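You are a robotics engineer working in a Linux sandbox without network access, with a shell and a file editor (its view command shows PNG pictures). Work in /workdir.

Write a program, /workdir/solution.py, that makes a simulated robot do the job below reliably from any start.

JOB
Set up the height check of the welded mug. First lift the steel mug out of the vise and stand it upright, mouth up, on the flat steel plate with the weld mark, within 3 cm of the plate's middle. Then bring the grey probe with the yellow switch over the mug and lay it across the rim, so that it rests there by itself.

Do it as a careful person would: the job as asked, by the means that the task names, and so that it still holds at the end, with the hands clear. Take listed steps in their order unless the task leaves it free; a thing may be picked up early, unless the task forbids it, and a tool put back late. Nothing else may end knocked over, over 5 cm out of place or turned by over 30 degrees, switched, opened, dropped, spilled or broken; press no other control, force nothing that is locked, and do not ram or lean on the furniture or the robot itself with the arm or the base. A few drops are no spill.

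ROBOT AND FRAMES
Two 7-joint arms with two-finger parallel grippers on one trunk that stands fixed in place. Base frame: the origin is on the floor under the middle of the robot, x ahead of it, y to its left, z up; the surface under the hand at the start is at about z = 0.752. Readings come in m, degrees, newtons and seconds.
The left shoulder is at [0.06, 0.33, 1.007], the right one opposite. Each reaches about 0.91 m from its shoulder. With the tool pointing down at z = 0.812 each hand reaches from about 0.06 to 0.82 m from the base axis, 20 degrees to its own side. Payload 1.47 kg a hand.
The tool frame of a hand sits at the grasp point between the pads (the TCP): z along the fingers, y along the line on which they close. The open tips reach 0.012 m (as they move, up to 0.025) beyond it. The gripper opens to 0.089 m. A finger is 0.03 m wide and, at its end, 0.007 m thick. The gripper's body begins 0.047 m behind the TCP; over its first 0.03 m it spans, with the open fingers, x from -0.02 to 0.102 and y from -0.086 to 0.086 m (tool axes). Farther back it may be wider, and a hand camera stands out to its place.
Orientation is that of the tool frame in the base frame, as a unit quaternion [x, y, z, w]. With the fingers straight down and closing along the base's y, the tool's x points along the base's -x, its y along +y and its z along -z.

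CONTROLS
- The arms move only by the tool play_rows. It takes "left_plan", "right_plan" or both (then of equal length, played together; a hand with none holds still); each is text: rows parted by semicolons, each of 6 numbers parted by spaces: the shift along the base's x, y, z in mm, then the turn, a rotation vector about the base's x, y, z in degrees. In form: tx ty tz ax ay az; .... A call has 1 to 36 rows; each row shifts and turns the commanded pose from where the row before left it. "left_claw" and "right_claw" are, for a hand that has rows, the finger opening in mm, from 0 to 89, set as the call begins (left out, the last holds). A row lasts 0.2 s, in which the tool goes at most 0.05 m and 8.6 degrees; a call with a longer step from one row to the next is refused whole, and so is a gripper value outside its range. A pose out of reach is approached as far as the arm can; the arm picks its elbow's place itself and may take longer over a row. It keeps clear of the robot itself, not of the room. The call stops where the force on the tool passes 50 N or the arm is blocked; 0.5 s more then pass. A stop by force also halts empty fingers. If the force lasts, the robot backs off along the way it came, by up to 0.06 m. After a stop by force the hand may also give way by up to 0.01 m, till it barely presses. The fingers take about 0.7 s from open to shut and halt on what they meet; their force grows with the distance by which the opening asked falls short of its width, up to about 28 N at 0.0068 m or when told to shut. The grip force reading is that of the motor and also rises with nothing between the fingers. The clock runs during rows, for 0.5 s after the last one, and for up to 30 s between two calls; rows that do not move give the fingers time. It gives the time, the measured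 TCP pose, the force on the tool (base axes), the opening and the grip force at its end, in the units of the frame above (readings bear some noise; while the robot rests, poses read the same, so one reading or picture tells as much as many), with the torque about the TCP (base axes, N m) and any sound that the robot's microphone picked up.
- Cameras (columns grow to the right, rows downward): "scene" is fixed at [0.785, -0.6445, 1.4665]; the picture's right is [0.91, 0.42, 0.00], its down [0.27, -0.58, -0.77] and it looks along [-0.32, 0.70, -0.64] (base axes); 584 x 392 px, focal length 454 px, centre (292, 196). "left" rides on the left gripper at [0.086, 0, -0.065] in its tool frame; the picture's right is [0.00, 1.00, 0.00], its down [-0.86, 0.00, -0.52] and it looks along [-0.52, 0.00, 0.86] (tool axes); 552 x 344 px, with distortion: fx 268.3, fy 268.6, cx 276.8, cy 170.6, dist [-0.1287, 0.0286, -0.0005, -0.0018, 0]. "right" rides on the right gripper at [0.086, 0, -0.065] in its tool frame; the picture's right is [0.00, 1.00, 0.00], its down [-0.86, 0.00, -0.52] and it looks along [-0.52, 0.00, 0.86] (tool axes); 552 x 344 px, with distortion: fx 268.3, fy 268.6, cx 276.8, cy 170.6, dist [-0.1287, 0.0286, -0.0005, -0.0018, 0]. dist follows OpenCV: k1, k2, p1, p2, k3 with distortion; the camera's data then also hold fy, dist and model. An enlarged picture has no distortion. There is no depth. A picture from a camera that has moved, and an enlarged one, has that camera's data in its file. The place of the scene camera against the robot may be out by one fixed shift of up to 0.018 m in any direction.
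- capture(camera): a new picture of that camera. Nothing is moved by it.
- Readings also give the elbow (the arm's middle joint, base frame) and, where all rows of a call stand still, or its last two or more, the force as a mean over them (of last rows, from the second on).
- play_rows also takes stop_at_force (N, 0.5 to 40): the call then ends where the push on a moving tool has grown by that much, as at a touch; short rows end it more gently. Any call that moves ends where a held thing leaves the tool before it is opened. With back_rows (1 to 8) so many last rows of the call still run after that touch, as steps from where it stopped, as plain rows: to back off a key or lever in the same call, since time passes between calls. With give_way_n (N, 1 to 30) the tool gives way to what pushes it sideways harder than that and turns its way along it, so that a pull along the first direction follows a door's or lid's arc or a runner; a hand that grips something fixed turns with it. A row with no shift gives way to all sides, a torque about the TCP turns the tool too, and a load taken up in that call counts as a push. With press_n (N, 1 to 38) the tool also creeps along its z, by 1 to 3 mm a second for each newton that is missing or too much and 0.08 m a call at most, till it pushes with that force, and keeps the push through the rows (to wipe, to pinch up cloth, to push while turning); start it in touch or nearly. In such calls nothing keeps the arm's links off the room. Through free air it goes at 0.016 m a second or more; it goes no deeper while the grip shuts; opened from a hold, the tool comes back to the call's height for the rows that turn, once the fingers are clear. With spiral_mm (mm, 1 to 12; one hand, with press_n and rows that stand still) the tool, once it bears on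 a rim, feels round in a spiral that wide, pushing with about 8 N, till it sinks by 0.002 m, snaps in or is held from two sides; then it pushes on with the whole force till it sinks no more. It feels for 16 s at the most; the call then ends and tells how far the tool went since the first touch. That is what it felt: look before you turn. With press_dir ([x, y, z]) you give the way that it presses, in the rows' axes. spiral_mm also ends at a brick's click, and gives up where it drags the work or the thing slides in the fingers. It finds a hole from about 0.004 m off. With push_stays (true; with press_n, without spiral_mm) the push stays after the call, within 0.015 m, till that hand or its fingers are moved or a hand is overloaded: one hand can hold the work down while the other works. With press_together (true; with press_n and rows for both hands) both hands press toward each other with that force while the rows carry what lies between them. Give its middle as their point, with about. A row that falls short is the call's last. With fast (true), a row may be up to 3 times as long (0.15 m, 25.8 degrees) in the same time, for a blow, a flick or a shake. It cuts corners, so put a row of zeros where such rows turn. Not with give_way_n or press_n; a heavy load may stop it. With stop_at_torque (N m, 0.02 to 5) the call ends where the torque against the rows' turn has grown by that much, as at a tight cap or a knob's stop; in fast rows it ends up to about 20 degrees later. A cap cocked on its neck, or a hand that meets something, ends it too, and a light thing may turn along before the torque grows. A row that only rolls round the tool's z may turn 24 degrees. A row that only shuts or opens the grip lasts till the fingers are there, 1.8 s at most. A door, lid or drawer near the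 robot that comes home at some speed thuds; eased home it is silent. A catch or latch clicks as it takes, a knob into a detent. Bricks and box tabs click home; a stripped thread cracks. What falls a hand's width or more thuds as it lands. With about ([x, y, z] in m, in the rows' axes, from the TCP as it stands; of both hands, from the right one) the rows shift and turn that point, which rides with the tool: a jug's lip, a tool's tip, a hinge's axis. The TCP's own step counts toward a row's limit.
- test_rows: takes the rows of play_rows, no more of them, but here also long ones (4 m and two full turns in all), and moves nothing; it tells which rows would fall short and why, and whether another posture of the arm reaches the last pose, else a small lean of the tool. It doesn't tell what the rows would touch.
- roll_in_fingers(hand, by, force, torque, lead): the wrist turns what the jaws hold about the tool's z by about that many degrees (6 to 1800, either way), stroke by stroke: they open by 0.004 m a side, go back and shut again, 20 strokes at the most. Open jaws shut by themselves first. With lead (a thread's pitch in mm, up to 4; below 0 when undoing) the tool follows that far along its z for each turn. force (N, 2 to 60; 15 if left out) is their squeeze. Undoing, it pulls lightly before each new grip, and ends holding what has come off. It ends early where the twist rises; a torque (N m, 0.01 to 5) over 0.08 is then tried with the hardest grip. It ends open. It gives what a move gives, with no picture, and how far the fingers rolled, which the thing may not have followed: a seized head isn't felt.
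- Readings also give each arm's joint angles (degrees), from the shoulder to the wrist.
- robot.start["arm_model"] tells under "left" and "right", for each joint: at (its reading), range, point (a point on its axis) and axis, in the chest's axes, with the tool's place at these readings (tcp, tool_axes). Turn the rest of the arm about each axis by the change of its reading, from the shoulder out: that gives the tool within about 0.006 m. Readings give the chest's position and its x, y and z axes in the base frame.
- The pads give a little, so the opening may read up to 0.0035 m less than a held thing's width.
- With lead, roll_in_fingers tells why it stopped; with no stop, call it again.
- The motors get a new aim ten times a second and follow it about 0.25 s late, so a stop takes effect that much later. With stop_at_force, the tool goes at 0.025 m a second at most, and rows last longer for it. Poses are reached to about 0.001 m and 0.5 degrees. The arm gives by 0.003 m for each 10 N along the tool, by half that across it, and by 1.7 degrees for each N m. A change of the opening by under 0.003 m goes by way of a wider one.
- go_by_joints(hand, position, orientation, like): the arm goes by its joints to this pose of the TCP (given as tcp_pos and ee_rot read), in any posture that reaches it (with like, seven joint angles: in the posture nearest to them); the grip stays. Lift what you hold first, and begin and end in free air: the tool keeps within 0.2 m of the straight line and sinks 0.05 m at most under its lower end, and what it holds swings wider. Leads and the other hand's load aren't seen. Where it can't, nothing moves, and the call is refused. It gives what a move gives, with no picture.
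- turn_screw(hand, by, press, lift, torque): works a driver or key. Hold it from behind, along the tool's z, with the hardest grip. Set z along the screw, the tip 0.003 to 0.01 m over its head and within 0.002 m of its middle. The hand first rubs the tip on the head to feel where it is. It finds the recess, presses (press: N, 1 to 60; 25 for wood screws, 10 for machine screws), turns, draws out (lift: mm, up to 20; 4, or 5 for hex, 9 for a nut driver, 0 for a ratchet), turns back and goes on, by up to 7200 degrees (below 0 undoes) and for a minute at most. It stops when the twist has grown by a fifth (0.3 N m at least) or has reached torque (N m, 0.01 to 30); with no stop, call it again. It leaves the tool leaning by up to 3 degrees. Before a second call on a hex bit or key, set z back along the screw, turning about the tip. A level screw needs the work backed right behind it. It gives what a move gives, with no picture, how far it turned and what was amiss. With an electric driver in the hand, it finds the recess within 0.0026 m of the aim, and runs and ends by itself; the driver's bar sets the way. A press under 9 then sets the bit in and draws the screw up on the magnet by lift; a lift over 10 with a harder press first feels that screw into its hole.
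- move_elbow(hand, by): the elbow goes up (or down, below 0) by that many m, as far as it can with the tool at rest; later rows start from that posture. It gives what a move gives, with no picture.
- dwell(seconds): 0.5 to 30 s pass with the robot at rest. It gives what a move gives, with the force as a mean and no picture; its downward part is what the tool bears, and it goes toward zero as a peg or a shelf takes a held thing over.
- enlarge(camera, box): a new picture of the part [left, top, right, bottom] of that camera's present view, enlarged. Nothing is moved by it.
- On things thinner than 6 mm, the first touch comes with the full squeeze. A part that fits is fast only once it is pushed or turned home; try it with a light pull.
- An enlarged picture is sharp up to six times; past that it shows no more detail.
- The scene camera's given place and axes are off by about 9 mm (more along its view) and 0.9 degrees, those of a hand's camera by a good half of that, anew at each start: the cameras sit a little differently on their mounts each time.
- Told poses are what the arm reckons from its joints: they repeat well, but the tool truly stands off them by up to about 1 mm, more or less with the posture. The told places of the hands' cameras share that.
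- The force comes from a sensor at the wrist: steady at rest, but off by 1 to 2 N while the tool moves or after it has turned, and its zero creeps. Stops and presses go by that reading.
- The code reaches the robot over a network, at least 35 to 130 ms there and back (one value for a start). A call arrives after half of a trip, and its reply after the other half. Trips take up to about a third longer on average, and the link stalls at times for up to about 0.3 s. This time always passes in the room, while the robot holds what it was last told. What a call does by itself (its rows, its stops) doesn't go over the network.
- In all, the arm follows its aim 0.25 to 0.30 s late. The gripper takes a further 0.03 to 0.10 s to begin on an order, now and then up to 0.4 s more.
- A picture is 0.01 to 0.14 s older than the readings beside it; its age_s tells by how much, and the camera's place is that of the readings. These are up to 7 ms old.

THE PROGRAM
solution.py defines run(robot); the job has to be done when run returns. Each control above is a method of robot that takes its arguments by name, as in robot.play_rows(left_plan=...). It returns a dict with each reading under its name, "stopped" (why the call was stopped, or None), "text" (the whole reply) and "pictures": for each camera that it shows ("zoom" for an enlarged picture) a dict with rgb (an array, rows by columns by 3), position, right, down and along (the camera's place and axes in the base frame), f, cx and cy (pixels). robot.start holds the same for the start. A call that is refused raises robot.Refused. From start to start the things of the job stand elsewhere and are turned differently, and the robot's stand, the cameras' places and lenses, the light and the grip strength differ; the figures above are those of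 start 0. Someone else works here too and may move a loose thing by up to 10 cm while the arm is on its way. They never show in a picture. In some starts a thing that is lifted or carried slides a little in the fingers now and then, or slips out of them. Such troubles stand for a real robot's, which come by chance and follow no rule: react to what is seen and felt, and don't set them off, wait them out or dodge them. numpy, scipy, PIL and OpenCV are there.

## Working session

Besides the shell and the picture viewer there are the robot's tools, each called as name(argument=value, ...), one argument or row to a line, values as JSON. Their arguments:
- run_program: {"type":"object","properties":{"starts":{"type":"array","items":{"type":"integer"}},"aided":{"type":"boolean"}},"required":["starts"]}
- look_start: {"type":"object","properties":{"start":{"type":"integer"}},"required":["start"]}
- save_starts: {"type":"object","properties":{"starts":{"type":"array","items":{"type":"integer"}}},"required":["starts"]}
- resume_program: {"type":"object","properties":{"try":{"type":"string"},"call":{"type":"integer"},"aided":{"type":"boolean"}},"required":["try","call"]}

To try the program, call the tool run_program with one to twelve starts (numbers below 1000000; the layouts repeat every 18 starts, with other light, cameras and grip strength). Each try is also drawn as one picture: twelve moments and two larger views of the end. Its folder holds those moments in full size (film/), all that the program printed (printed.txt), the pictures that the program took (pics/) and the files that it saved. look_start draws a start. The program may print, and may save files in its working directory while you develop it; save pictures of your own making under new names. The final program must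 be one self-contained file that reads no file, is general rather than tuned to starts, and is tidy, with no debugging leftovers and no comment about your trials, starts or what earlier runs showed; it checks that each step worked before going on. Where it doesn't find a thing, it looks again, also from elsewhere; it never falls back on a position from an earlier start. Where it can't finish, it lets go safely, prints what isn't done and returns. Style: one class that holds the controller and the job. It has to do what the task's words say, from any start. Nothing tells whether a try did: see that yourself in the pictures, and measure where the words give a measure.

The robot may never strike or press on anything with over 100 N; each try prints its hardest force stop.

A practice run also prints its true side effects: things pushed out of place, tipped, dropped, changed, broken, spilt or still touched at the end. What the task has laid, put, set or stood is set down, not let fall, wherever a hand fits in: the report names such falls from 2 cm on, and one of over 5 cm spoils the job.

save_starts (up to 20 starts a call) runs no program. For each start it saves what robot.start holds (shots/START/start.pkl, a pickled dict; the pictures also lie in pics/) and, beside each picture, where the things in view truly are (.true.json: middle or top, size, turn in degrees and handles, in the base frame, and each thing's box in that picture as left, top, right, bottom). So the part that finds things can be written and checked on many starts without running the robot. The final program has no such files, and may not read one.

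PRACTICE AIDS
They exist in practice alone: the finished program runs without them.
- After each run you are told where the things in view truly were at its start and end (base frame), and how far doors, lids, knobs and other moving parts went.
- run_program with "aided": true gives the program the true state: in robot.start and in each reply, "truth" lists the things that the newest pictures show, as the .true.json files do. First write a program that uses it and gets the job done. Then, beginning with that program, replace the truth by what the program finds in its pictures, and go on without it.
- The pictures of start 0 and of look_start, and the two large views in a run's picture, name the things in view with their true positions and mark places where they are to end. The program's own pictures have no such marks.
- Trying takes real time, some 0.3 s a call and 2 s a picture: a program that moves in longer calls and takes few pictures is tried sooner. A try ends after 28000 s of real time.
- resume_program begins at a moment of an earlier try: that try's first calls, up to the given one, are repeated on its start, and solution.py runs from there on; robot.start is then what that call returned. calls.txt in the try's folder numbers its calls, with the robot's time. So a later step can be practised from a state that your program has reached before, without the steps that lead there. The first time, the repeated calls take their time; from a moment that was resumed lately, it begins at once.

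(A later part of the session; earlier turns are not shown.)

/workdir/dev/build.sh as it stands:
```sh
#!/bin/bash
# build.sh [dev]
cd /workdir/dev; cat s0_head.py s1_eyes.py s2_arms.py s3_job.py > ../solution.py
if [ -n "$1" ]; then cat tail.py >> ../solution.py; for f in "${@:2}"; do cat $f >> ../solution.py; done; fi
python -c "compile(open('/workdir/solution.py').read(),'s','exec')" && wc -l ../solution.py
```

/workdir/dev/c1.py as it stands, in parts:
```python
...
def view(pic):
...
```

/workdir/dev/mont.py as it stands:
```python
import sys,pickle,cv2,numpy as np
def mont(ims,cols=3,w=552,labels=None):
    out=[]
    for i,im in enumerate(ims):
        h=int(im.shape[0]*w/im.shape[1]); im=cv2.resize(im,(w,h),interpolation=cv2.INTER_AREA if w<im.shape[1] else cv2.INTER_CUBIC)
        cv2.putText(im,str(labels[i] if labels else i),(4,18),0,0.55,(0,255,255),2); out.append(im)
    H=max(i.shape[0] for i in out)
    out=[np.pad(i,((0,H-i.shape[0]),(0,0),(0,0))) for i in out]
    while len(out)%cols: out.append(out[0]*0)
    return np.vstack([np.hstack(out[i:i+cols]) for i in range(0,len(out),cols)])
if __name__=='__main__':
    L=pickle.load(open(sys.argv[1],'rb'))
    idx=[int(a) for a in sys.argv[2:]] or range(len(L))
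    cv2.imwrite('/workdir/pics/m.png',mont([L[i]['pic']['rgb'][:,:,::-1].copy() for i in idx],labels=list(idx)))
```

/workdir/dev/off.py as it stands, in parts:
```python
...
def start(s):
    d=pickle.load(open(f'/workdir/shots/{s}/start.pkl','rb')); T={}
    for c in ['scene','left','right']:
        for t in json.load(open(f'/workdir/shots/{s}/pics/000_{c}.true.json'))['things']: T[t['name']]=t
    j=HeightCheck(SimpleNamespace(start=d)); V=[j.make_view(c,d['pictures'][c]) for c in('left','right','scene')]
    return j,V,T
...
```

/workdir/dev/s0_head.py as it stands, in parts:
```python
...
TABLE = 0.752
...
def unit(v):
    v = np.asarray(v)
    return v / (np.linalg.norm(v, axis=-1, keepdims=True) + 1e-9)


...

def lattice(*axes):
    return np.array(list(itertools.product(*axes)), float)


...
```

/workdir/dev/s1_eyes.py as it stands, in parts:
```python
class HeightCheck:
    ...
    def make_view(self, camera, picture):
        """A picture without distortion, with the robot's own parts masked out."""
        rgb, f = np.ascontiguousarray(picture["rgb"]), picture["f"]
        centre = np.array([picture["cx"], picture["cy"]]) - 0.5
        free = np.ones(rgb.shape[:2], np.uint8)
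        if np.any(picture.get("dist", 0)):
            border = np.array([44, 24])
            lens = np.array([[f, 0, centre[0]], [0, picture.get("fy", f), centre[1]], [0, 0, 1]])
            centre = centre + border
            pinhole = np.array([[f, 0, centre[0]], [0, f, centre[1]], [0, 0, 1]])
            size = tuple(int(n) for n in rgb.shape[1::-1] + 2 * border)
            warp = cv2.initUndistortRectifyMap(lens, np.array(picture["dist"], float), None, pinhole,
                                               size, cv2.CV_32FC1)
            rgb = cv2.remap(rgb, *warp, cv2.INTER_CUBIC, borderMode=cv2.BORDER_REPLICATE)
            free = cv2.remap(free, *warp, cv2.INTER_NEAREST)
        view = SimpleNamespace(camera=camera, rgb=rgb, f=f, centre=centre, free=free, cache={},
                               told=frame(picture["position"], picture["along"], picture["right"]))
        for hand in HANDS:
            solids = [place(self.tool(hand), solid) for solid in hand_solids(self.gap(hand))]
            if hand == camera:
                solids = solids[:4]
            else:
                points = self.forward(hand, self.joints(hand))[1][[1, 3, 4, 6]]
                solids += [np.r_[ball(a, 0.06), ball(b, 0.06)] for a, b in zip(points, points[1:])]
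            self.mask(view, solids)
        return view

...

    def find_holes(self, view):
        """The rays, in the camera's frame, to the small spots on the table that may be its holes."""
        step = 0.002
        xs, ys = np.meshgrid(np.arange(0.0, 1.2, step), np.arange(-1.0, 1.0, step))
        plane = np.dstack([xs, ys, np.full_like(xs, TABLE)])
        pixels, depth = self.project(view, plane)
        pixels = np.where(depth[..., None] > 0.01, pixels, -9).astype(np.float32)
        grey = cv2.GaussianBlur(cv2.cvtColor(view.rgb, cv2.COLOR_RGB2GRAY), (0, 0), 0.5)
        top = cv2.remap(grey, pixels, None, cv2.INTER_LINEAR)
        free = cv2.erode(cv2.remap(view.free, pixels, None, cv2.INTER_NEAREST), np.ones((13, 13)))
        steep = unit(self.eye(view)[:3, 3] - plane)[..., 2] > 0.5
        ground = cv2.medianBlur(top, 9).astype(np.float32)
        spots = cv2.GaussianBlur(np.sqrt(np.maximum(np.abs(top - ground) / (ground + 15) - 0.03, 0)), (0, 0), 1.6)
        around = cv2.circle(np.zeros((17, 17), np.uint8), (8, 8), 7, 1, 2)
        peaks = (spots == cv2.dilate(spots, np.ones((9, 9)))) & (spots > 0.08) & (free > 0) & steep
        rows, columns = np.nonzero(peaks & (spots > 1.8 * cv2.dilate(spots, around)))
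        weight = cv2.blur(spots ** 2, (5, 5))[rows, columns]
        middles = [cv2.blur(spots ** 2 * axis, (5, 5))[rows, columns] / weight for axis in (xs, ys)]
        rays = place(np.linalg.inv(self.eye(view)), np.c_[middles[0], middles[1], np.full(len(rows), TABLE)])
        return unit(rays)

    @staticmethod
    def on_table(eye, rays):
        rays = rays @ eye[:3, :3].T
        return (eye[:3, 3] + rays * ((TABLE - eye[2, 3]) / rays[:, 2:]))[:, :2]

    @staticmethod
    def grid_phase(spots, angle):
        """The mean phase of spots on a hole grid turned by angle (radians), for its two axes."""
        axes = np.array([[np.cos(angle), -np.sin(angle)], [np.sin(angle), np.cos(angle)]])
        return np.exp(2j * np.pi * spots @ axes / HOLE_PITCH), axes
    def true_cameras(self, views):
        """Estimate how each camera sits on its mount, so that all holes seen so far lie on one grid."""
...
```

```bash
cd /workdir/dev && cat s3_job.py; cat tail.py drop.py; cat replay.py; ls ../runs
```

```text
    # ------------------------------------------------------------------ how things stand

    def overhang(self):
        return VISE_OVERHANG + place(np.linalg.inv(self.vise), self.known["mug"][:3, 3])[2]

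    def in_vise(self):
        if self.vise is None:
            return False
        mug = np.linalg.inv(self.vise) @ self.known["mug"]
        return np.linalg.norm(mug[:2, 3]) < 0.015 and abs(mug[2, 3]) < 0.06 and mug[2, 2] > 0.95

    def note_vise(self):
        """As long as nothing has moved the mug, it shows where the vise is."""
        mug = self.known["mug"]
        if not self.mug_touched and abs(mug[2, 3] - VISE_AXIS) < 0.015 and abs(mug[2, 2]) < 0.2:
            self.vise = frame(np.r_[mug[:2, 3], VISE_AXIS], mug[:3, 2] * [1, 1, 0], Z)
            self.known["mug"] = frame(self.vise[:3, 3], self.vise[:3, 2], mug[:3, 0])

    def on_its_side(self):
        return abs(self.known["probe"][2, 1]) > 0.7

    def mug_stands(self):
        mug = self.known["mug"]
        return ("mug" in self.set_down and mug[2, 2] > 0.99 and beside(mug, self.known["plate"]) < PLATE_TOLERANCE
                and abs(lowest("mug", mug) - PLATE_TOP) < 0.015)

    def probe_rests(self):
        probe = self.known["probe"] @ shift(PROBE_BALANCE * X)
        return ("probe" in self.set_down and abs(probe[2, 0]) < 0.1 and abs(lowest("probe", probe) - RIM) < 0.012
                and beside(probe, self.known["mug"]) < RIM_TOLERANCE)

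    def probe_in_the_way(self):
        """Whether the probe lies on the mug, or where the mug is to stand."""
        probe, mug = self.known["probe"], self.known["mug"]
        line = place(probe, np.linspace(-0.5, 0.5, 9)[:, None] * PROBE[0] * X)
        on_mug = probe[2, 3] > mug[2, 3] and np.linalg.norm(line[:, :2] - mug[:2, 3], axis=1).min() < MUG_RADIUS
        return on_mug or np.linalg.norm(line[:, :2] - self.known["plate"][:2, 3], axis=1).min() < 0.065

    # ------------------------------------------------------------------ goals

    def on_plate(self):
        return headings(resting("mug", shift(self.known["plate"][:3, 3]), PLATE_TOP), 15)

    def probe_laid(self, spot, height):
        """Level poses of the probe, with the same side up as now, whose balance point is over the spot."""
        roll = 90 * np.round(np.arctan2(*self.known["probe"][2, 1:3]) / np.pi * 2)
        return [resting("probe", pose @ turn(X, roll) @ shift(-PROBE_BALANCE * X), height)
                for pose in headings(shift(np.r_[spot, 0]), 15)]

    def on_rim(self):
        self.expect(self.mug_stands(), "the mug is no longer in the middle of the plate")
        return self.probe_laid(self.known["mug"][:2, 3], RIM)

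    def free_spots(self, name):
        """A few spots of bare table near the plate, with room for this thing and a hand."""
        spots = self.places(self.known["plate"], 0.4)
        around = np.array([radius * out[:2] for out, _ in ring(12) for radius in (0.04, 0.09)])
        room = 0.05 - self.bare.query(spots[:, None] + around)[0].max(axis=1)
        for other in self.known.keys() - {name}:
            room = np.minimum(room, np.linalg.norm(spots - self.known[other][:2, 3], axis=1) - 0.18)
        spots = spots[room > 0]
        return spots[np.argsort(np.abs(np.linalg.norm(spots, axis=1) - 0.55) + 0.2 * np.abs(spots[:, 1]))[:4]]

    def probe_aside(self):
        return [pose for spot in self.free_spots("probe") for pose in self.probe_laid(spot, TABLE)]

    def mug_aside(self):
        """Lying on a free spot with its mouth toward the robot, from where it can be stood up."""
        return [pose @ turn(Z, spin) for spot in self.free_spots("mug") for spin in range(-110, 111, 55)
                for pose in headings(frame(np.r_[spot, TABLE + MUG_RADIUS], np.r_[-spot, 0], Z), 30, -60, 61)]

    # ------------------------------------------------------------------ handling

    def holds(self):
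        return abs(self.gap(self.load.hand) - self.load.width + 0.001) < 0.006

    def pick(self, hand, name, grip):
        """Go in along the fingers and shut them on the thing."""
        tool = self.known[name] @ grip.pose
        self.fingers(hand, grip.opening)
        self.expect(self.move(hand, tool @ shift(-0.06 * Z)), f"the hand didn't get before the {name}")
        self.set_down.discard(name)
        self.mug_touched |= name == "mug"
        if not self.move(hand, tool, stop_at_force=5):
            self.expect(apart(self.tool(hand), tool)[0] < 0.008, f"the fingers met something on the way to the {name}")
            self.move(hand, self.command[hand] @ shift(-0.004 * Z))
        self.fingers(hand, 0)
        self.load = SimpleNamespace(hand=hand, name=name, width=grip.width, opening=grip.opening, home=self.known[name],
                                    grip=np.linalg.inv(self.known[name]) @ self.tool(hand))
        self.expect(self.holds(), f"the fingers missed the {name}")

    def bear(self, *poses, **options):
        """Move the hand with its load. False where it was stopped or fell short."""
        load = self.load
        arrived = self.move(load.hand, *poses, **options)
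        self.known[load.name] = self.tool(load.hand) @ np.linalg.inv(load.grip)
        self.expect(self.holds(), f"the {load.name} slipped out of the fingers")
        return arrived

    def draw_out(self, hand, grip):
        """Draw the mug a little along the jaws, so that the fingers can take a deeper hold of it."""
        self.pick(hand, "mug", grip)
        self.bear(shift((0.042 - self.overhang()) * self.vise[:3, 2]) @ self.command[hand], pace=0.005)
        self.fingers(hand, FULLY_OPEN)
        self.load = None

    def regard_load(self, views):
        """Measure how the load sits in the fingers, where it can slide and swivel."""
        load, tool = self.load, self.tool(self.load.hand)
        fit = self.polish(load.name, self.known[load.name], views, [0.008, 0.001, 0.008, 1, 8, 1], axes=tool)
        self.note("held " + load.name, [fit], views)
        if fit.quality > 0.1:
            load.grip = np.linalg.inv(fit.pose) @ tool
            self.known[load.name] = fit.pose

    def carry(self, goals):
        """Take the load to above the easiest of the goals, and return that goal."""
        load, hand = self.load, self.load.hand
        options = self.endings(hand, load.name, self.known[load.name], load.grip, load.opening, goals)
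        for _, goal in self.by_merit(options)[:12]:
            route = self.route(load.name, self.known[load.name], load.grip, goal)
            if self.follow(hand, [self.command[hand], *route, goal @ load.grip], self.joints(hand)) is not None:
                if self.bear(*route):
                    return goal
        raise RuntimeError(f"no way was found to carry the {load.name} to its place")

    def lower(self, goal):
        """Lower the load to its goal until it touches."""
        load, hand = self.load, self.load.hand
        tool = goal @ load.grip
        self.bear(shift((self.command[hand][2, 3] - tool[2, 3]) * Z) @ tool, pace=0.015)
        touched = not self.bear(shift(-0.012 * Z) @ tool, stop_at_force=3)
        self.expect(touched, f"nothing is under the {load.name}")
        if self.tool(hand)[2, 3] > tool[2, 3] + 0.008:
            self.regard_load(self.look_at(self.known[load.name][:3, 3]))
            self.expect(lowest(load.name, self.known[load.name]) < lowest(load.name, goal) + 0.008,
                        f"something is in the way of the {load.name}")

    def release(self):
        load, self.load = self.load, None
        self.fingers(load.hand, load.opening)
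        self.move(load.hand, self.command[load.hand] @ shift(-APPROACH * Z), pace=0.02)

    def reach_for(self, name, goals):
        """Bring a hand before a thing and look at it again from there. The plan, or None if there is none."""
        for _ in range(4):
            plan = self.plan(name, goals())
            if plan is None:
                return None
            self.watch(next(hand for hand in HANDS if hand != plan.hand), [plan.tool[:3, 3], plan.goal[:3, 3]])
            self.travel(plan.hand, plan.ready, plan.joints)
            self.locate(name, self.look_at(self.known[name][:3, 3]))
            self.note_vise()
            if self.grip_near(name, plan.tool):
                return plan
        raise RuntimeError(f"the {name} doesn't stay in one place")

    def transfer(self, name, goals, base=None):
        """Move a thing to one of its goals, which may be on another thing. False where no way is found."""
        plan = self.reach_for(name, goals)
        if plan is None:
            return False
        if name == "mug" and self.in_vise() and self.overhang() < 0.035:
            self.draw_out(plan.hand, self.grip_near(name, plan.tool))
        self.pick(plan.hand, name, self.grip_near(name, plan.tool))
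        self.bear(self.route(name, self.known[name], self.load.grip, plan.goal)[0], pace=0.012)
        self.regard_load(self.look_at(self.known[name][:3, 3]))
        for _ in range(4):
            goal = self.carry(goals())
            views = self.look_at((goal[:3, 3] + self.known[name][:3, 3]) / 2)
            self.regard_load(views)
            if base:
                self.locate(base, views)
            nearest = min(goals(), key=lambda pose: apart(pose, goal) @ np.array([1, 0.001]))
            if apart(nearest, goal)[0] < 0.02:
                break
        else:
            raise RuntimeError(f"the place for the {name} keeps changing")
        self.lower(nearest)
        self.release()
        self.set_down.add(name)
        self.fallen.discard(name)
        views = self.look_at(self.known[name][:3, 3])
        for thing in dict.fromkeys([name, base, "plate"] if base else [name]):
            self.locate(thing, views)
        return True

    def let_go(self):
        """After a setback: set a load down where it came from, or else where it is, and clear the hands."""
        if self.load and self.holds():
            try:
                self.lower(self.carry([self.load.home]))
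            except (RuntimeError, self.robot.Refused):
                if self.holds():
                    self.move(self.load.hand, shift(-0.2 * Z) @ self.command[self.load.hand], stop_at_force=4)
        if self.load:
            self.fallen.add(self.load.name)
            self.release()
        for hand in HANDS:
            if self.tool(hand)[2, 3] < CLUTTER_TOP + 0.03:
                self.move(hand, self.command[hand] @ shift(-0.05 * Z), pace=0.02)

    # ------------------------------------------------------------------ the job

    def advance(self):
        """Do the step that the state of things calls for."""
        if self.mug_stands():
            moved = self.transfer("probe", self.on_rim, "mug") or self.transfer("probe", self.probe_aside)
        elif self.probe_in_the_way():
            moved = self.transfer("probe", self.probe_aside)
        else:
            moved = self.transfer("mug", self.on_plate, "plate") or self.transfer("mug", self.mug_aside)
        self.expect(moved, "no way was found to take the next step")

    def run(self):
        self.true_cameras(list(self.first_views.values()))
        self.mug_touched = False
        unsure = True
        for _ in range(ROUNDS):
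            try:
                if unsure:
                    self.let_go()
                    self.survey()
                    self.note_vise()
                    unsure = False
                if self.mug_stands() and self.probe_rests():
                    for hand in HANDS:
                        self.rise(hand)
                    print("The mug stands on the plate and the probe lies across its rim.")
                    return
                self.advance()
            except (RuntimeError, self.robot.Refused) as trouble:
                print(f"Setback: {trouble}.")
                self.setbacks += 1
                unsure = True
        self.let_go()
        print("Not done.")


def run(robot):
    HeightCheck(robot).run()


# ======== DEV ONLY
import pickle, time, traceback
_Base = HeightCheck
class HeightCheck(_Base):
    def __init__(s, robot):
        s.out = open('long.txt', 'w'); s.log = []; s.T = {}; s.t0 = time.time(); s.n = 0; s.rec = []
        s.eat(robot.start)
        s.log.append(('start', {}, s.slim(robot.start)))
        _Base.__init__(s, robot)
    def P(s, *a):
        print('[%d %.0fs/%.0f]' % (s.n, s.state['clock'], time.time() - s.t0), *a, file=s.out); s.out.flush()
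    def eat(s, r):
        for t in r.get('truth') or []: s.T[t['name'].split()[-1]] = t
    def slim(s, r):
        r = dict(r)
        if r.get('pictures'):
            r['pictures'] = {k: {**p, 'rgb': cv2.imencode('.png', np.ascontiguousarray(p['rgb']))[1]} for k, p in r['pictures'].items()}
        return r
    def call(s, control, **k):
        s.n += 1
        try: r = _Base.call(s, control, **k)
        except Exception as e:
            s.P('REFUSED', control, k, e); raise
        s.eat(r); s.log.append((control, k, s.slim(r)))
        if control in ('play_rows', 'go_by_joints'):
            h = k.get('hand') or ('left' if 'left_plan' in k else 'right'); st = s.state
            s.P(control[:4], h, {a: b for a, b in k.items() if a in ('stop_at_force', h + '_claw')}, st[h + '_tcp_pos'], 'F', st[h + '_force'], 'gap', st[h + '_finger_gap'],
                'q', np.round(st[h + '_joint angles']).astype(int).tolist(), (r.get('stopped') or '')[:70])
        return r
    def err(s, name, pose):
        t = s.T.get(name.split()[-1])
        if not t: return np.round(pose[:3, 3] * 1000).tolist()
        off = {'mug': 0.0195 * X, 'probe': 0.008 * X, 'plate': NONE}[name.split()[-1]]
        return np.round((place(pose, off) - t['centre']) * 1000).astype(int).tolist()
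    def note(s, name, fits, views):
        fits = sorted(fits, key=lambda f: -f.points)
        s.rec.append((s.n, name, [(f.pose, f.points, f.quality) for f in fits], dict(s.mounts), dict(s.T)))
        s.P('FIT', name, len(views), ' '.join('%.0f/%.2f@%d' % (f.points, f.quality, 1000 * apart(f.pose, fits[0].pose)[0]) for f in fits[:5]),
            *(['err', s.err(name, fits[0].pose), 'tilt %.0f' % np.degrees(np.arccos(fits[0].pose[2, 2])), s.T.get(name.split()[-1], {}).get('tilt')] if fits else []))
    def find(s, name, *a, **k):
        p = _Base.find(s, name, *a, **k)
        s.P('   ->', name, None if p is None else s.err(name, p.pose))
        return p
    def plan(s, name, goals):
        p = _Base.plan(s, name, goals)
        s.P('PLAN', name, p and (p.hand, 'z', p.ready[:3, 2].round(2).tolist(), 'x', p.ready[:3, 0].round(2).tolist(), np.degrees(p.joints).round().tolist(), 'turn %.0f' % apart(s.known[name], p.goal)[1]))
        return p
    def let_go(s):
        s.P('LETGO'); _Base.let_go(s)
    def run(s):
        try: _Base.run(s)
        except Exception:
            print(traceback.format_exc()[-1500:])
        finally:
            s.P('END', {c: ((m[:3] * 1000).round().tolist(), np.degrees(m[3:]).round(1).tolist()) for c, m in s.mounts.items()})
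            pickle.dump(dict(log=s.log, rec=s.rec), open('log.pkl', 'wb'))


_B3 = HeightCheck
class HeightCheck(_B3):
    """dev only: opens the fingers once at a random point of the mug's / probe's way"""
    def bear(s, *poses, **k):
        if not hasattr(s, 'drops'):
            seed = int(abs(s.robot.start['pictures']['scene']['rgb'].astype(int).sum())) % 100000
            r = np.random.default_rng(seed); s.drops = {'mug': r.integers(0, 9), 'probe': r.integers(0, 9)}
        name = s.load.name
        if len(poses) == 9 and name in s.drops:
            n = s.drops.pop(name); h = s.load.hand
            s.move(h, *poses[:n + 1]); s.P('DROP', name, n); print('DROP', name, n)
            s.call('play_rows', **{h + '_plan': '0 0 0 0 0 0', h + '_claw': 1000 * s.load.width + 5})
            s.move(h, shift(0.03 * Z) @ s.command[h]); s.fingers(h, 0)
            poses = [s.command[h]]
        return _B3.bear(s, *poses, **k)
from off import *
def load(run):
    D=pickle.load(open(f'/workdir/runs/{run}/log.pkl','rb'))
    return D['log'],D['rec']
def fat(r):
    r=dict(r)
    if r.get('pictures'): r['pictures']={k:{**p,'rgb':cv2.imdecode(p['rgb'],1)} for k,p in r['pictures'].items()}
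    return r
def at(run,n,count=3):
    """job as it was after call n, with the last views"""
    L,rec=load(run); j=HeightCheck(SimpleNamespace(start=fat(L[0][2]))); V=[]
    r=[x for x in rec if x[0]>=n]; r=r[0] if r else rec[-1]; j.mounts=dict(r[3])
    for i,(c,k,rep) in enumerate(L[1:n+1],1):
        j.state.update(rep)
        if i>n-count and c in('capture','enlarge'): V.append(j.make_view(k['camera'],list(fat(rep)['pictures'].values())[0]))
    return j,V,r
if __name__=='__main__':
    import cProfile,pstats,resource
    L,rec=load(sys.argv[1]); N=int(sys.argv[2])
    class Rb:
        Refused=type('Refused',(Exception,),{}); start=fat(L[0][2]); i=0
        def __getattr__(s,name):
            def f(**k):
                s.i+=1
                if s.i>N or L[s.i][0]!=name: print('end at',s.i,name,L[s.i][0]); raise SystemExit
                return fat(L[s.i][2])
            return f
    p=cProfile.Profile(); p.enable()
    try: run(Rb())
    except SystemExit: pass
    p.disable(); pstats.Stats(p).sort_stats('tottime').print_stats(12); print('RSS MB',resource.getrusage(resource.RUSAGE_SELF).ru_maxrss/1024)
002_start5
003_start2
004_start2
005_start20
005_start21
005_start23
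005_start24
005_start25
005_start27
006_start21
006_start22
006_start26
006_start28
006_start29
006_start30
006_start31
006_start32
007_start21
007_start26
007_start33
007_start34
007_start35
007_start36
007_start37
007_start38
007_start39
007_start40
007_start41
007_start42
009_start0
009_start10
009_start5
010_start0
011_start0
012_start10
013_start1
013_start2
013_start3
013_start4
013_start6
013_start7
```

```bash
cd /workdir/dev && cat ../runs/013_start6/printed.txt | head -30; grep -n -v "play\|go_b" ../runs/013_start6/long.txt | cut -c1-200 | head -60; ls ../runs/013_start6 ../runs/013_start4; cat tr.py; cat off.py
```

```text
solution.py:1165: RuntimeWarning: invalid value encountered in arccos
  *(['err', s.err(name, fits[0].pose), 'tilt %.0f' % np.degrees(np.arccos(fits[0].pose[2, 2])), s.T.get(name.split()[-1], {}).get('tilt')] if fits else []))
DROP mug 3
Setback: the mug slipped out of the fingers.
Setback: the plate is not where it was.
1:[0 0s/0] LETGO
4:[4 12s/34] FIT seek plate 4 56/0.31@0 21/0.10@147 15/0.08@344 err [-1, 0, 1] tilt nan 0
5:[5 12s/41] FIT plate 1 17/0.23@0 14/0.24@2 4/0.07@49 err [-2, -1, 1] tilt 0 0
6:[5 12s/41]    -> plate None
7:[7 12s/51] FIT plate 2 7/0.05@0 6/0.06@2 3/0.03@28 err [-21, 144, -2] tilt nan 0
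8:[7 12s/51]    -> plate None
9:[9 12s/57] FIT plate 2 0/0.00@0 -0/-0.00@61 -1/-0.01@50 err [326, 73, -3] tilt 0 0
10:[9 12s/57]    -> plate None
11:[9 12s/84] FIT seek probe 4 68/0.32@0 34/0.20@13 34/0.19@10 30/0.14@35 29/0.13@35 err [4, -4, -1] tilt 2 0
12:[11 12s/103] FIT probe 2 65/0.36@0 51/0.35@0 27/0.22@14 26/0.22@14 21/0.14@41 err [2, -4, 0] tilt 1 0
13:[11 12s/103]    -> probe [1, -4, 0]
14:[12 12s/122] FIT seek mug 5 54/0.24@0 54/0.23@2 28/0.14@60 23/0.12@107 23/0.13@110 err [1, -5, -1] tilt 91 90
15:[15 12s/135] FIT mug 3 58/0.31@0 47/0.32@0 10/0.07@81 9/0.06@58 2/0.01@31 err [1, -6, -1] tilt 91 90
16:[15 12s/135]    -> mug [1, -5, -1]
19:[20 60s/149] FIT seek plate 5 61/0.27@0 19/0.08@345 16/0.07@333 err [2, 0, 0] tilt 0 0
20:[23 60s/157] FIT plate 3 60/0.30@0 48/0.30@0 13/0.09@51 err [2, 0, -1] tilt 0 0
21:[23 60s/157]    -> plate [2, 0, 0]
22:[26 60s/163] FIT probe 3 90/0.32@0 71/0.31@0 32/0.18@40 29/0.16@29 29/0.13@17 err [1, -2, -2] tilt 1 0
23:[26 60s/163]    -> probe [1, -2, 0]
24:[29 60s/170] FIT mug 3 38/0.27@0 30/0.27@0 9/0.08@45 7/0.06@48 3/0.03@153 err [2, -2, -1] tilt 91 90
25:[29 60s/171]    -> mug [2, -1, -1]
26:[29 60s/171] PLAN mug ('right', 'z', [0.84, -0.0, -0.54], 'x', [0.54, -0.0, 0.84], [-105.0, -45.0, 118.0, 130.0, -11.0, -27.0, 54.0], 'turn 90')
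30:[35 80s/185] FIT mug 3 57/0.32@0 46/0.33@0 9/0.06@103 9/0.08@108 3/0.02@43 err [3, -1, 0] tilt 90 90
31:[35 80s/185]    -> mug [3, -1, -1]
43:[49 102s/221] FIT held mug 3 23/0.21@0 err [2, -1, 0] tilt 91 90
45:[50 107s/229] DROP mug 3
50:[54 112s/236] LETGO
55:[63 120s/254] FIT plate 2 32/0.23@0 26/0.23@0 1/0.01@134 err [2, 0, 0] tilt 0 0
56:[63 120s/254]    -> plate [2, 1, 0]
57:[66 120s/261] FIT probe 3 95/0.34@0 76/0.34@0 37/0.19@8 36/0.22@9 26/0.12@65 err [1, 0, -1] tilt 3 0
58:[66 120s/261]    -> probe [1, 0, 0]
59:[69 120s/271] FIT mug 3 33/0.27@0 29/0.25@1 4/0.03@135 4/0.03@39 4/0.02@133 err [4, 19, 28] tilt 83 83
60:[69 120s/271]    -> mug [2, 0, 0]
61:[69 120s/271] PLAN mug ('right', 'z', [0.14, 0.0, -0.99], 'x', [0.99, 0.03, 0.14], [2.0, -3.0, -0.0, 139.0, 0.0, 36.0, -0.0], 'turn 105')
65:[75 137s/302] FIT mug 3 34/0.23@0 27/0.23@0 26/0.22@0 24/0.21@1 24/0.21@2 err [3, 0, 2] tilt 83 83
66:[75 137s/302]    -> mug [3, 0, 2]
72:[83 151s/319] FIT held mug 3 19/0.28@0 err [2, -1, 1] tilt 85 84
74:[87 158s/335] FIT held mug 3 15/0.23@0 err [3, 0, 1] tilt 1 1
75:[87 158s/335] FIT plate 3 31/0.23@0 25/0.23@0 9/0.09@27 err [3, 0, 0] tilt 0 0
76:[87 158s/336]    -> plate [3, 0, 0]
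81:[94 169s/354] FIT mug 3 46/0.29@0 38/0.30@0 37/0.30@0 15/0.13@29 7/0.08@43 err [4, 1, 0] tilt 1 0
82:[94 169s/354]    -> mug [1, -2, 0]
83:[94 169s/356] FIT plate 3 17/0.14@0 14/0.14@0 -1/-0.01@139 err [2, 0, -1] tilt 0 0
84:[94 169s/356]    -> plate None
85:[97 169s/367] FIT seek plate 3 10/0.12@0 8/0.07@385 8/0.07@385 err [3, 3, -1] tilt 0 0
86:[100 169s/374] FIT plate 3 16/0.13@0 13/0.13@0 2/0.01@41 err [2, 0, -1] tilt 0 0
87:[100 169s/374]    -> plate None
88:[103 169s/382] FIT plate 3 5/0.04@0 3/0.03@30 1/0.01@51 err [114, -422, 1] tilt 0 0
89:[103 169s/382]    -> plate None
90:[103 169s/382] LETGO
94:[109 190s/400] FIT seek plate 3 20/0.15@0 16/0.10@346 14/0.08@333 err [2, 0, -1] tilt 0 0
95:[111 190s/406] FIT plate 2 26/0.18@0 21/0.18@0 6/0.05@27 err [2, 0, -1] tilt 0 0
96:[111 190s/406]    -> plate [2, 0, 0]
97:[114 190s/412] FIT plate 3 8/0.04@0 6/0.04@0 6/0.04@35 err [324, 124, -3] tilt nan 0
98:[114 190s/412]    -> plate None
99:[117 190s/419] FIT probe 3 96/0.35@0 76/0.34@0 37/0.22@9 36/0.22@11 26/0.11@34 err [1, 0, -1] tilt 1 0
100:[117 190s/419]    -> probe [0, 0, 0]
101:[120 190s/426] FIT mug 3 62/0.33@0 51/0.34@0 11/0.09@28 10/0.11@39 8/0.06@38 err [0, 0, 0] tilt 1 0
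102:[120 190s/426]    -> mug [0, 0, 0]
103:[120 190s/427] PLAN probe ('left', 'z', [0.53, -0.0, -0.85], 'x', [0.85, -0.0, 0.53], [37.0, 40.0, -12.0, 92.0, -21.0, 22.0, 47.0], 'turn 60')
../runs/013_start4:
calls.txt
film
film.png
long.txt
pics
printed.txt
solution.py

../runs/013_start6:
calls.txt
film
film.png
long.txt
pics
printed.txt
solution.py
import pickle,sys,numpy as np
from scipy.spatial.transform import Rotation as R
L=pickle.load(open(sys.argv[1]+'/log.pkl','rb'))['log']; name=sys.argv[2]; last=None
for i,(c,k,r) in enumerate(L):
    for t in r.get('truth') or []:
        if name in t['name'] and 'switch' not in t['name']:
            v=(t['centre'],t['yaw'],t['tilt'],t.get('foot_top_z'))
            if v!=last: print(i,c,r.get('clock'),v,r.get('left_finger_gap'),r.get('left_grasp_force'),r.get('right_finger_gap'),r.get('right_grasp_force')); last=v
for i in map(int,sys.argv[3:]): print(i,L[i][2]['text'][:1200])
import sys,json,pickle,glob,time,os
sys.path.insert(0,'/workdir/dev')
src=''.join(open(f).read() for f in sorted(glob.glob('/workdir/dev/s[0-9]_*.py')))
exec(compile(src,'sol','exec'),globals())
from mont import mont
np.set_printoptions(precision=3,suppress=True,linewidth=170)
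def start(s):
    d=pickle.load(open(f'/workdir/shots/{s}/start.pkl','rb')); T={}
    for c in ['scene','left','right']:
        for t in json.load(open(f'/workdir/shots/{s}/pics/000_{c}.true.json'))['things']: T[t['name']]=t
    j=HeightCheck(SimpleNamespace(start=d)); V=[j.make_view(c,d['pictures'][c]) for c in('left','right','scene')]
    return j,V,T
def truth0(T):
    p=T['weld test plate']; r=T['laser height probe']; m=T['steel mug']
    return dict(plate=shift(p['centre'])@turn(Z,p['yaw']),probe=shift(r['centre'])@turn(Z,r['yaw'])@shift(-0.008*X),
      mug=shift(m['centre'])@turn(Z,m['yaw']-90)@turn(X,-8)@frame(-0.0195*Z,-X,Z))
def draw(j,v,items,box=None,up=1):
    im=v.rgb[:,:,::-1].copy(); im[v.free==0]=im[v.free==0]//2+np.array([60,0,0],np.uint8)
    im=cv2.resize(im,None,fx=up,fy=up,interpolation=cv2.INTER_CUBIC)
    for name,pose,col in items:
        M=OUTLINES[name]; e=place(np.linalg.inv(pose),j.eye(v)[:3,3]); s=unit(e-M[:,:3])
        sh=((s*M[:,6:9]).sum(1)+M[:,15]>=0)&((s*M[:,9:12]).sum(1)<=0)
        P=M[:,:3]+M[:,12:13]*unit(np.cross(M[:,3:6],s))
        u,d=j.project(v,place(pose,P[sh]))
        for a in (u[d>0.01]+0.5)*up-0.5:
            if np.abs(a).max()<5000: cv2.circle(im,(int(a[0]*16),int(a[1]*16)),20,col,-1,cv2.LINE_AA,4)
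    if box is not None:
        u,d=j.project(v,box[0]); r=int(box[1]*v.f/max(d,0.05)*up); u=np.clip((u*up),-3000,3000)
        im=cv2.getRectSubPix(im,(int(2.6*r),2*r),(float(u[0]),float(u[1])))
    return im
```

```bash
cd /workdir/dev && sed -i 's/np.arccos(fits\[0\].pose\[2, 2\])/np.arccos(np.clip(fits[0].pose[2, 2], -1, 1))/' tail.py && ./build.sh dev
```

```text
1196 ../solution.py
```

```bash
cd /workdir/dev && cp -r /workdir/dev /workdir/dev_bak1 && python - <<'EOF'
import re
p='s1_eyes.py'; s=open(p).read()
a=s.index("    def find_holes(self, view):"); b=s.index("    @staticmethod\n    def on_table")
s=s[:a]+'''    def find_holes(self, view):
        """The rays, in the camera's frame, to the small spots on the table that may be its holes."""
        eye, step, size = self.eye(view), 0.002, (600, 1000)
        plane = np.linalg.inv(eye)[:3] @ [[step, 0, 0], [0, step, -1], [0, 0, TABLE], [0, 0, 1]]
        warp = pinhole(view.f, view.f, view.centre) @ plane
        grey = cv2.GaussianBlur(cv2.cvtColor(view.rgb, cv2.COLOR_RGB2GRAY), (0, 0), 0.5)
        top = cv2.warpPerspective(grey, warp, size, flags=cv2.INTER_LINEAR | cv2.WARP_INVERSE_MAP)
        free = cv2.warpPerspective(view.free, warp, size, flags=cv2.INTER_NEAREST | cv2.WARP_INVERSE_MAP)
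        ground = cv2.medianBlur(top, 9).astype(np.float32)
        spots = cv2.GaussianBlur(np.sqrt(np.maximum(np.abs(top - ground) / (ground + 15) - 0.03, 0)), (0, 0), 1.6)
        around = cv2.circle(np.zeros((17, 17), np.uint8), (8, 8), 7, 1, 2)
        peaks = (spots == cv2.dilate(spots, np.ones((9, 9)))) & (spots > 1.8 * cv2.dilate(spots, around))
        peaks &= (spots > 0.08) & (cv2.erode(free, np.ones((13, 13))) > 0)
        near = (np.argwhere(peaks[2:-2, 2:-2])[:, None] + lattice(range(5), range(5))).astype(int)
        weights = spots[near[..., 0], near[..., 1], None] ** 2
        middles = (near * weights).sum(axis=1) / weights.sum(axis=1)
        rays = unit(np.c_[middles[:, ::-1], np.ones(len(middles))] @ plane.T)
        return rays[(rays[:, 2] > 0) & (rays @ eye[2, :3] < -0.5)]

'''+s[b:]
old=s[s.index("            lens = np.array([[f, 0, centre[0]]"):s.index("            rgb = cv2.remap(rgb, *warp")]
s=s.replace(old,'''            lens = pinhole(f, picture.get("fy", f), centre)
            centre = centre + border
            size = tuple(int(n) for n in rgb.shape[1::-1] + 2 * border)
            warp = cv2.initUndistortRectifyMap(lens, np.array(picture["dist"], float), None, pinhole(f, f, centre),
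                                               size, cv2.CV_32FC1)
''')
open(p,'w').write(s)
p='s0_head.py'; s=open(p).read()
s=s.replace('''def lattice(*axes):''','''def pinhole(fx, fy, centre):
    return np.array([[fx, 0, centre[0]], [0, fy, centre[1]], [0, 0, 1]])


def lattice(*axes):''')
open(p,'w').write(s)
EOF
cat t2.py; cat > t5.py <<'EOF'
from off import *
import resource
print('base RSS',resource.getrusage(resource.RUSAGE_SELF).ru_maxrss/1024)
for s in (0,3,5,10,14):
    j,V,T=start(s); t=time.time(); j.true_cameras(V)
    print(s,[len(v.holes) for v in j.grid_views],j.grid,np.r_[j.mounts['left'][:3]*1000,np.degrees(j.mounts['left'][3:])],round(time.time()-t,2))
print('RSS',resource.getrusage(resource.RUSAGE_SELF).ru_maxrss/1024)
EOF
python t5.py; cd ../dev_bak1 && sed -i 's#/workdir/dev#/workdir/dev_bak1#g' off.py && cp ../dev/t5.py . && python t5.py
```

```text
from off import *
import sys
ims=[]
for s in map(int,sys.argv[1:]):
    j,V,T=start(s); j.true_cameras(V); G=truth0(T)
    places=lattice(np.arange(0.2,1.0,0.04),np.arange(-0.8,0.9,0.04)); places=places[np.linalg.norm(places,axis=1)<1.0]
    out=[]
    for name,rests in (('plate',[shift(0.758*Z)@turn(Z,a) for a in range(0,180,10)]),('mug',[turn(Z,a)@frame(VISE_AXIS*Z,-X,Z) for a in range(-80,81,10)])):
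        t=time.time(); C=j.search(name,rests,V,places); t1=time.time()
        F=[j.polish(name,c,V,[.006,.006,.002,0,0,5],slacks=(.003,.0015)) for c in C]
        out.append('%s %.1f+%.1fs '%(name,t1-t,time.time()-t1)+' '.join('%d:%.0f/%.2f'%(np.linalg.norm(f.pose[:3,3]-G[name][:3,3])*1000,f.points,f.quality) for f in F))
    print(s,' | '.join(out),flush=True)
base RSS 77.61328125
0 [140, 115, 144] [2.025 2.887 1.57 ] [-0.584 -1.281  3.531  0.229 -0.059 -0.183] 0.1
3 [110, 162, 167] [ 2.024 -3.071  1.573] [ 0.29   4.556 -0.317 -0.506 -0.13  -0.063] 0.1
5 [132, 128, 149] [2.961 2.777 0.784] [-2.561 -0.768 -4.605  0.127  0.254  0.226] 0.09
10 [158, 108, 176] [-3.638 -3.033  1.568] [ 0.852 -0.353 -7.7    0.103 -0.058 -0.091] 0.1
14 [128, 135, 166] [2.364 2.882 1.571] [ 2.197 -1.315  2.881  0.592  0.038 -0.301] 0.09
RSS 106.08984375
base RSS 77.96875
0 [140, 115, 145] [2.026 2.884 1.57 ] [-0.585 -1.301  3.535  0.227 -0.059 -0.183] 0.24
3 [110, 162, 167] [ 2.024 -3.071  1.573] [ 0.291  4.556 -0.317 -0.506 -0.13  -0.063] 0.2
5 [133, 128, 154] [2.962 2.775 0.784] [-2.565 -0.784 -4.598  0.124  0.255  0.228] 0.2
10 [158, 108, 177] [-3.639 -3.032  1.568] [ 0.853 -0.36  -7.704  0.103 -0.058 -0.091] 0.2
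14 [127, 135, 166] [2.365 2.877 1.571] [ 2.194 -1.369  2.899  0.582  0.038 -0.299] 0.2
RSS 177.26171875
```

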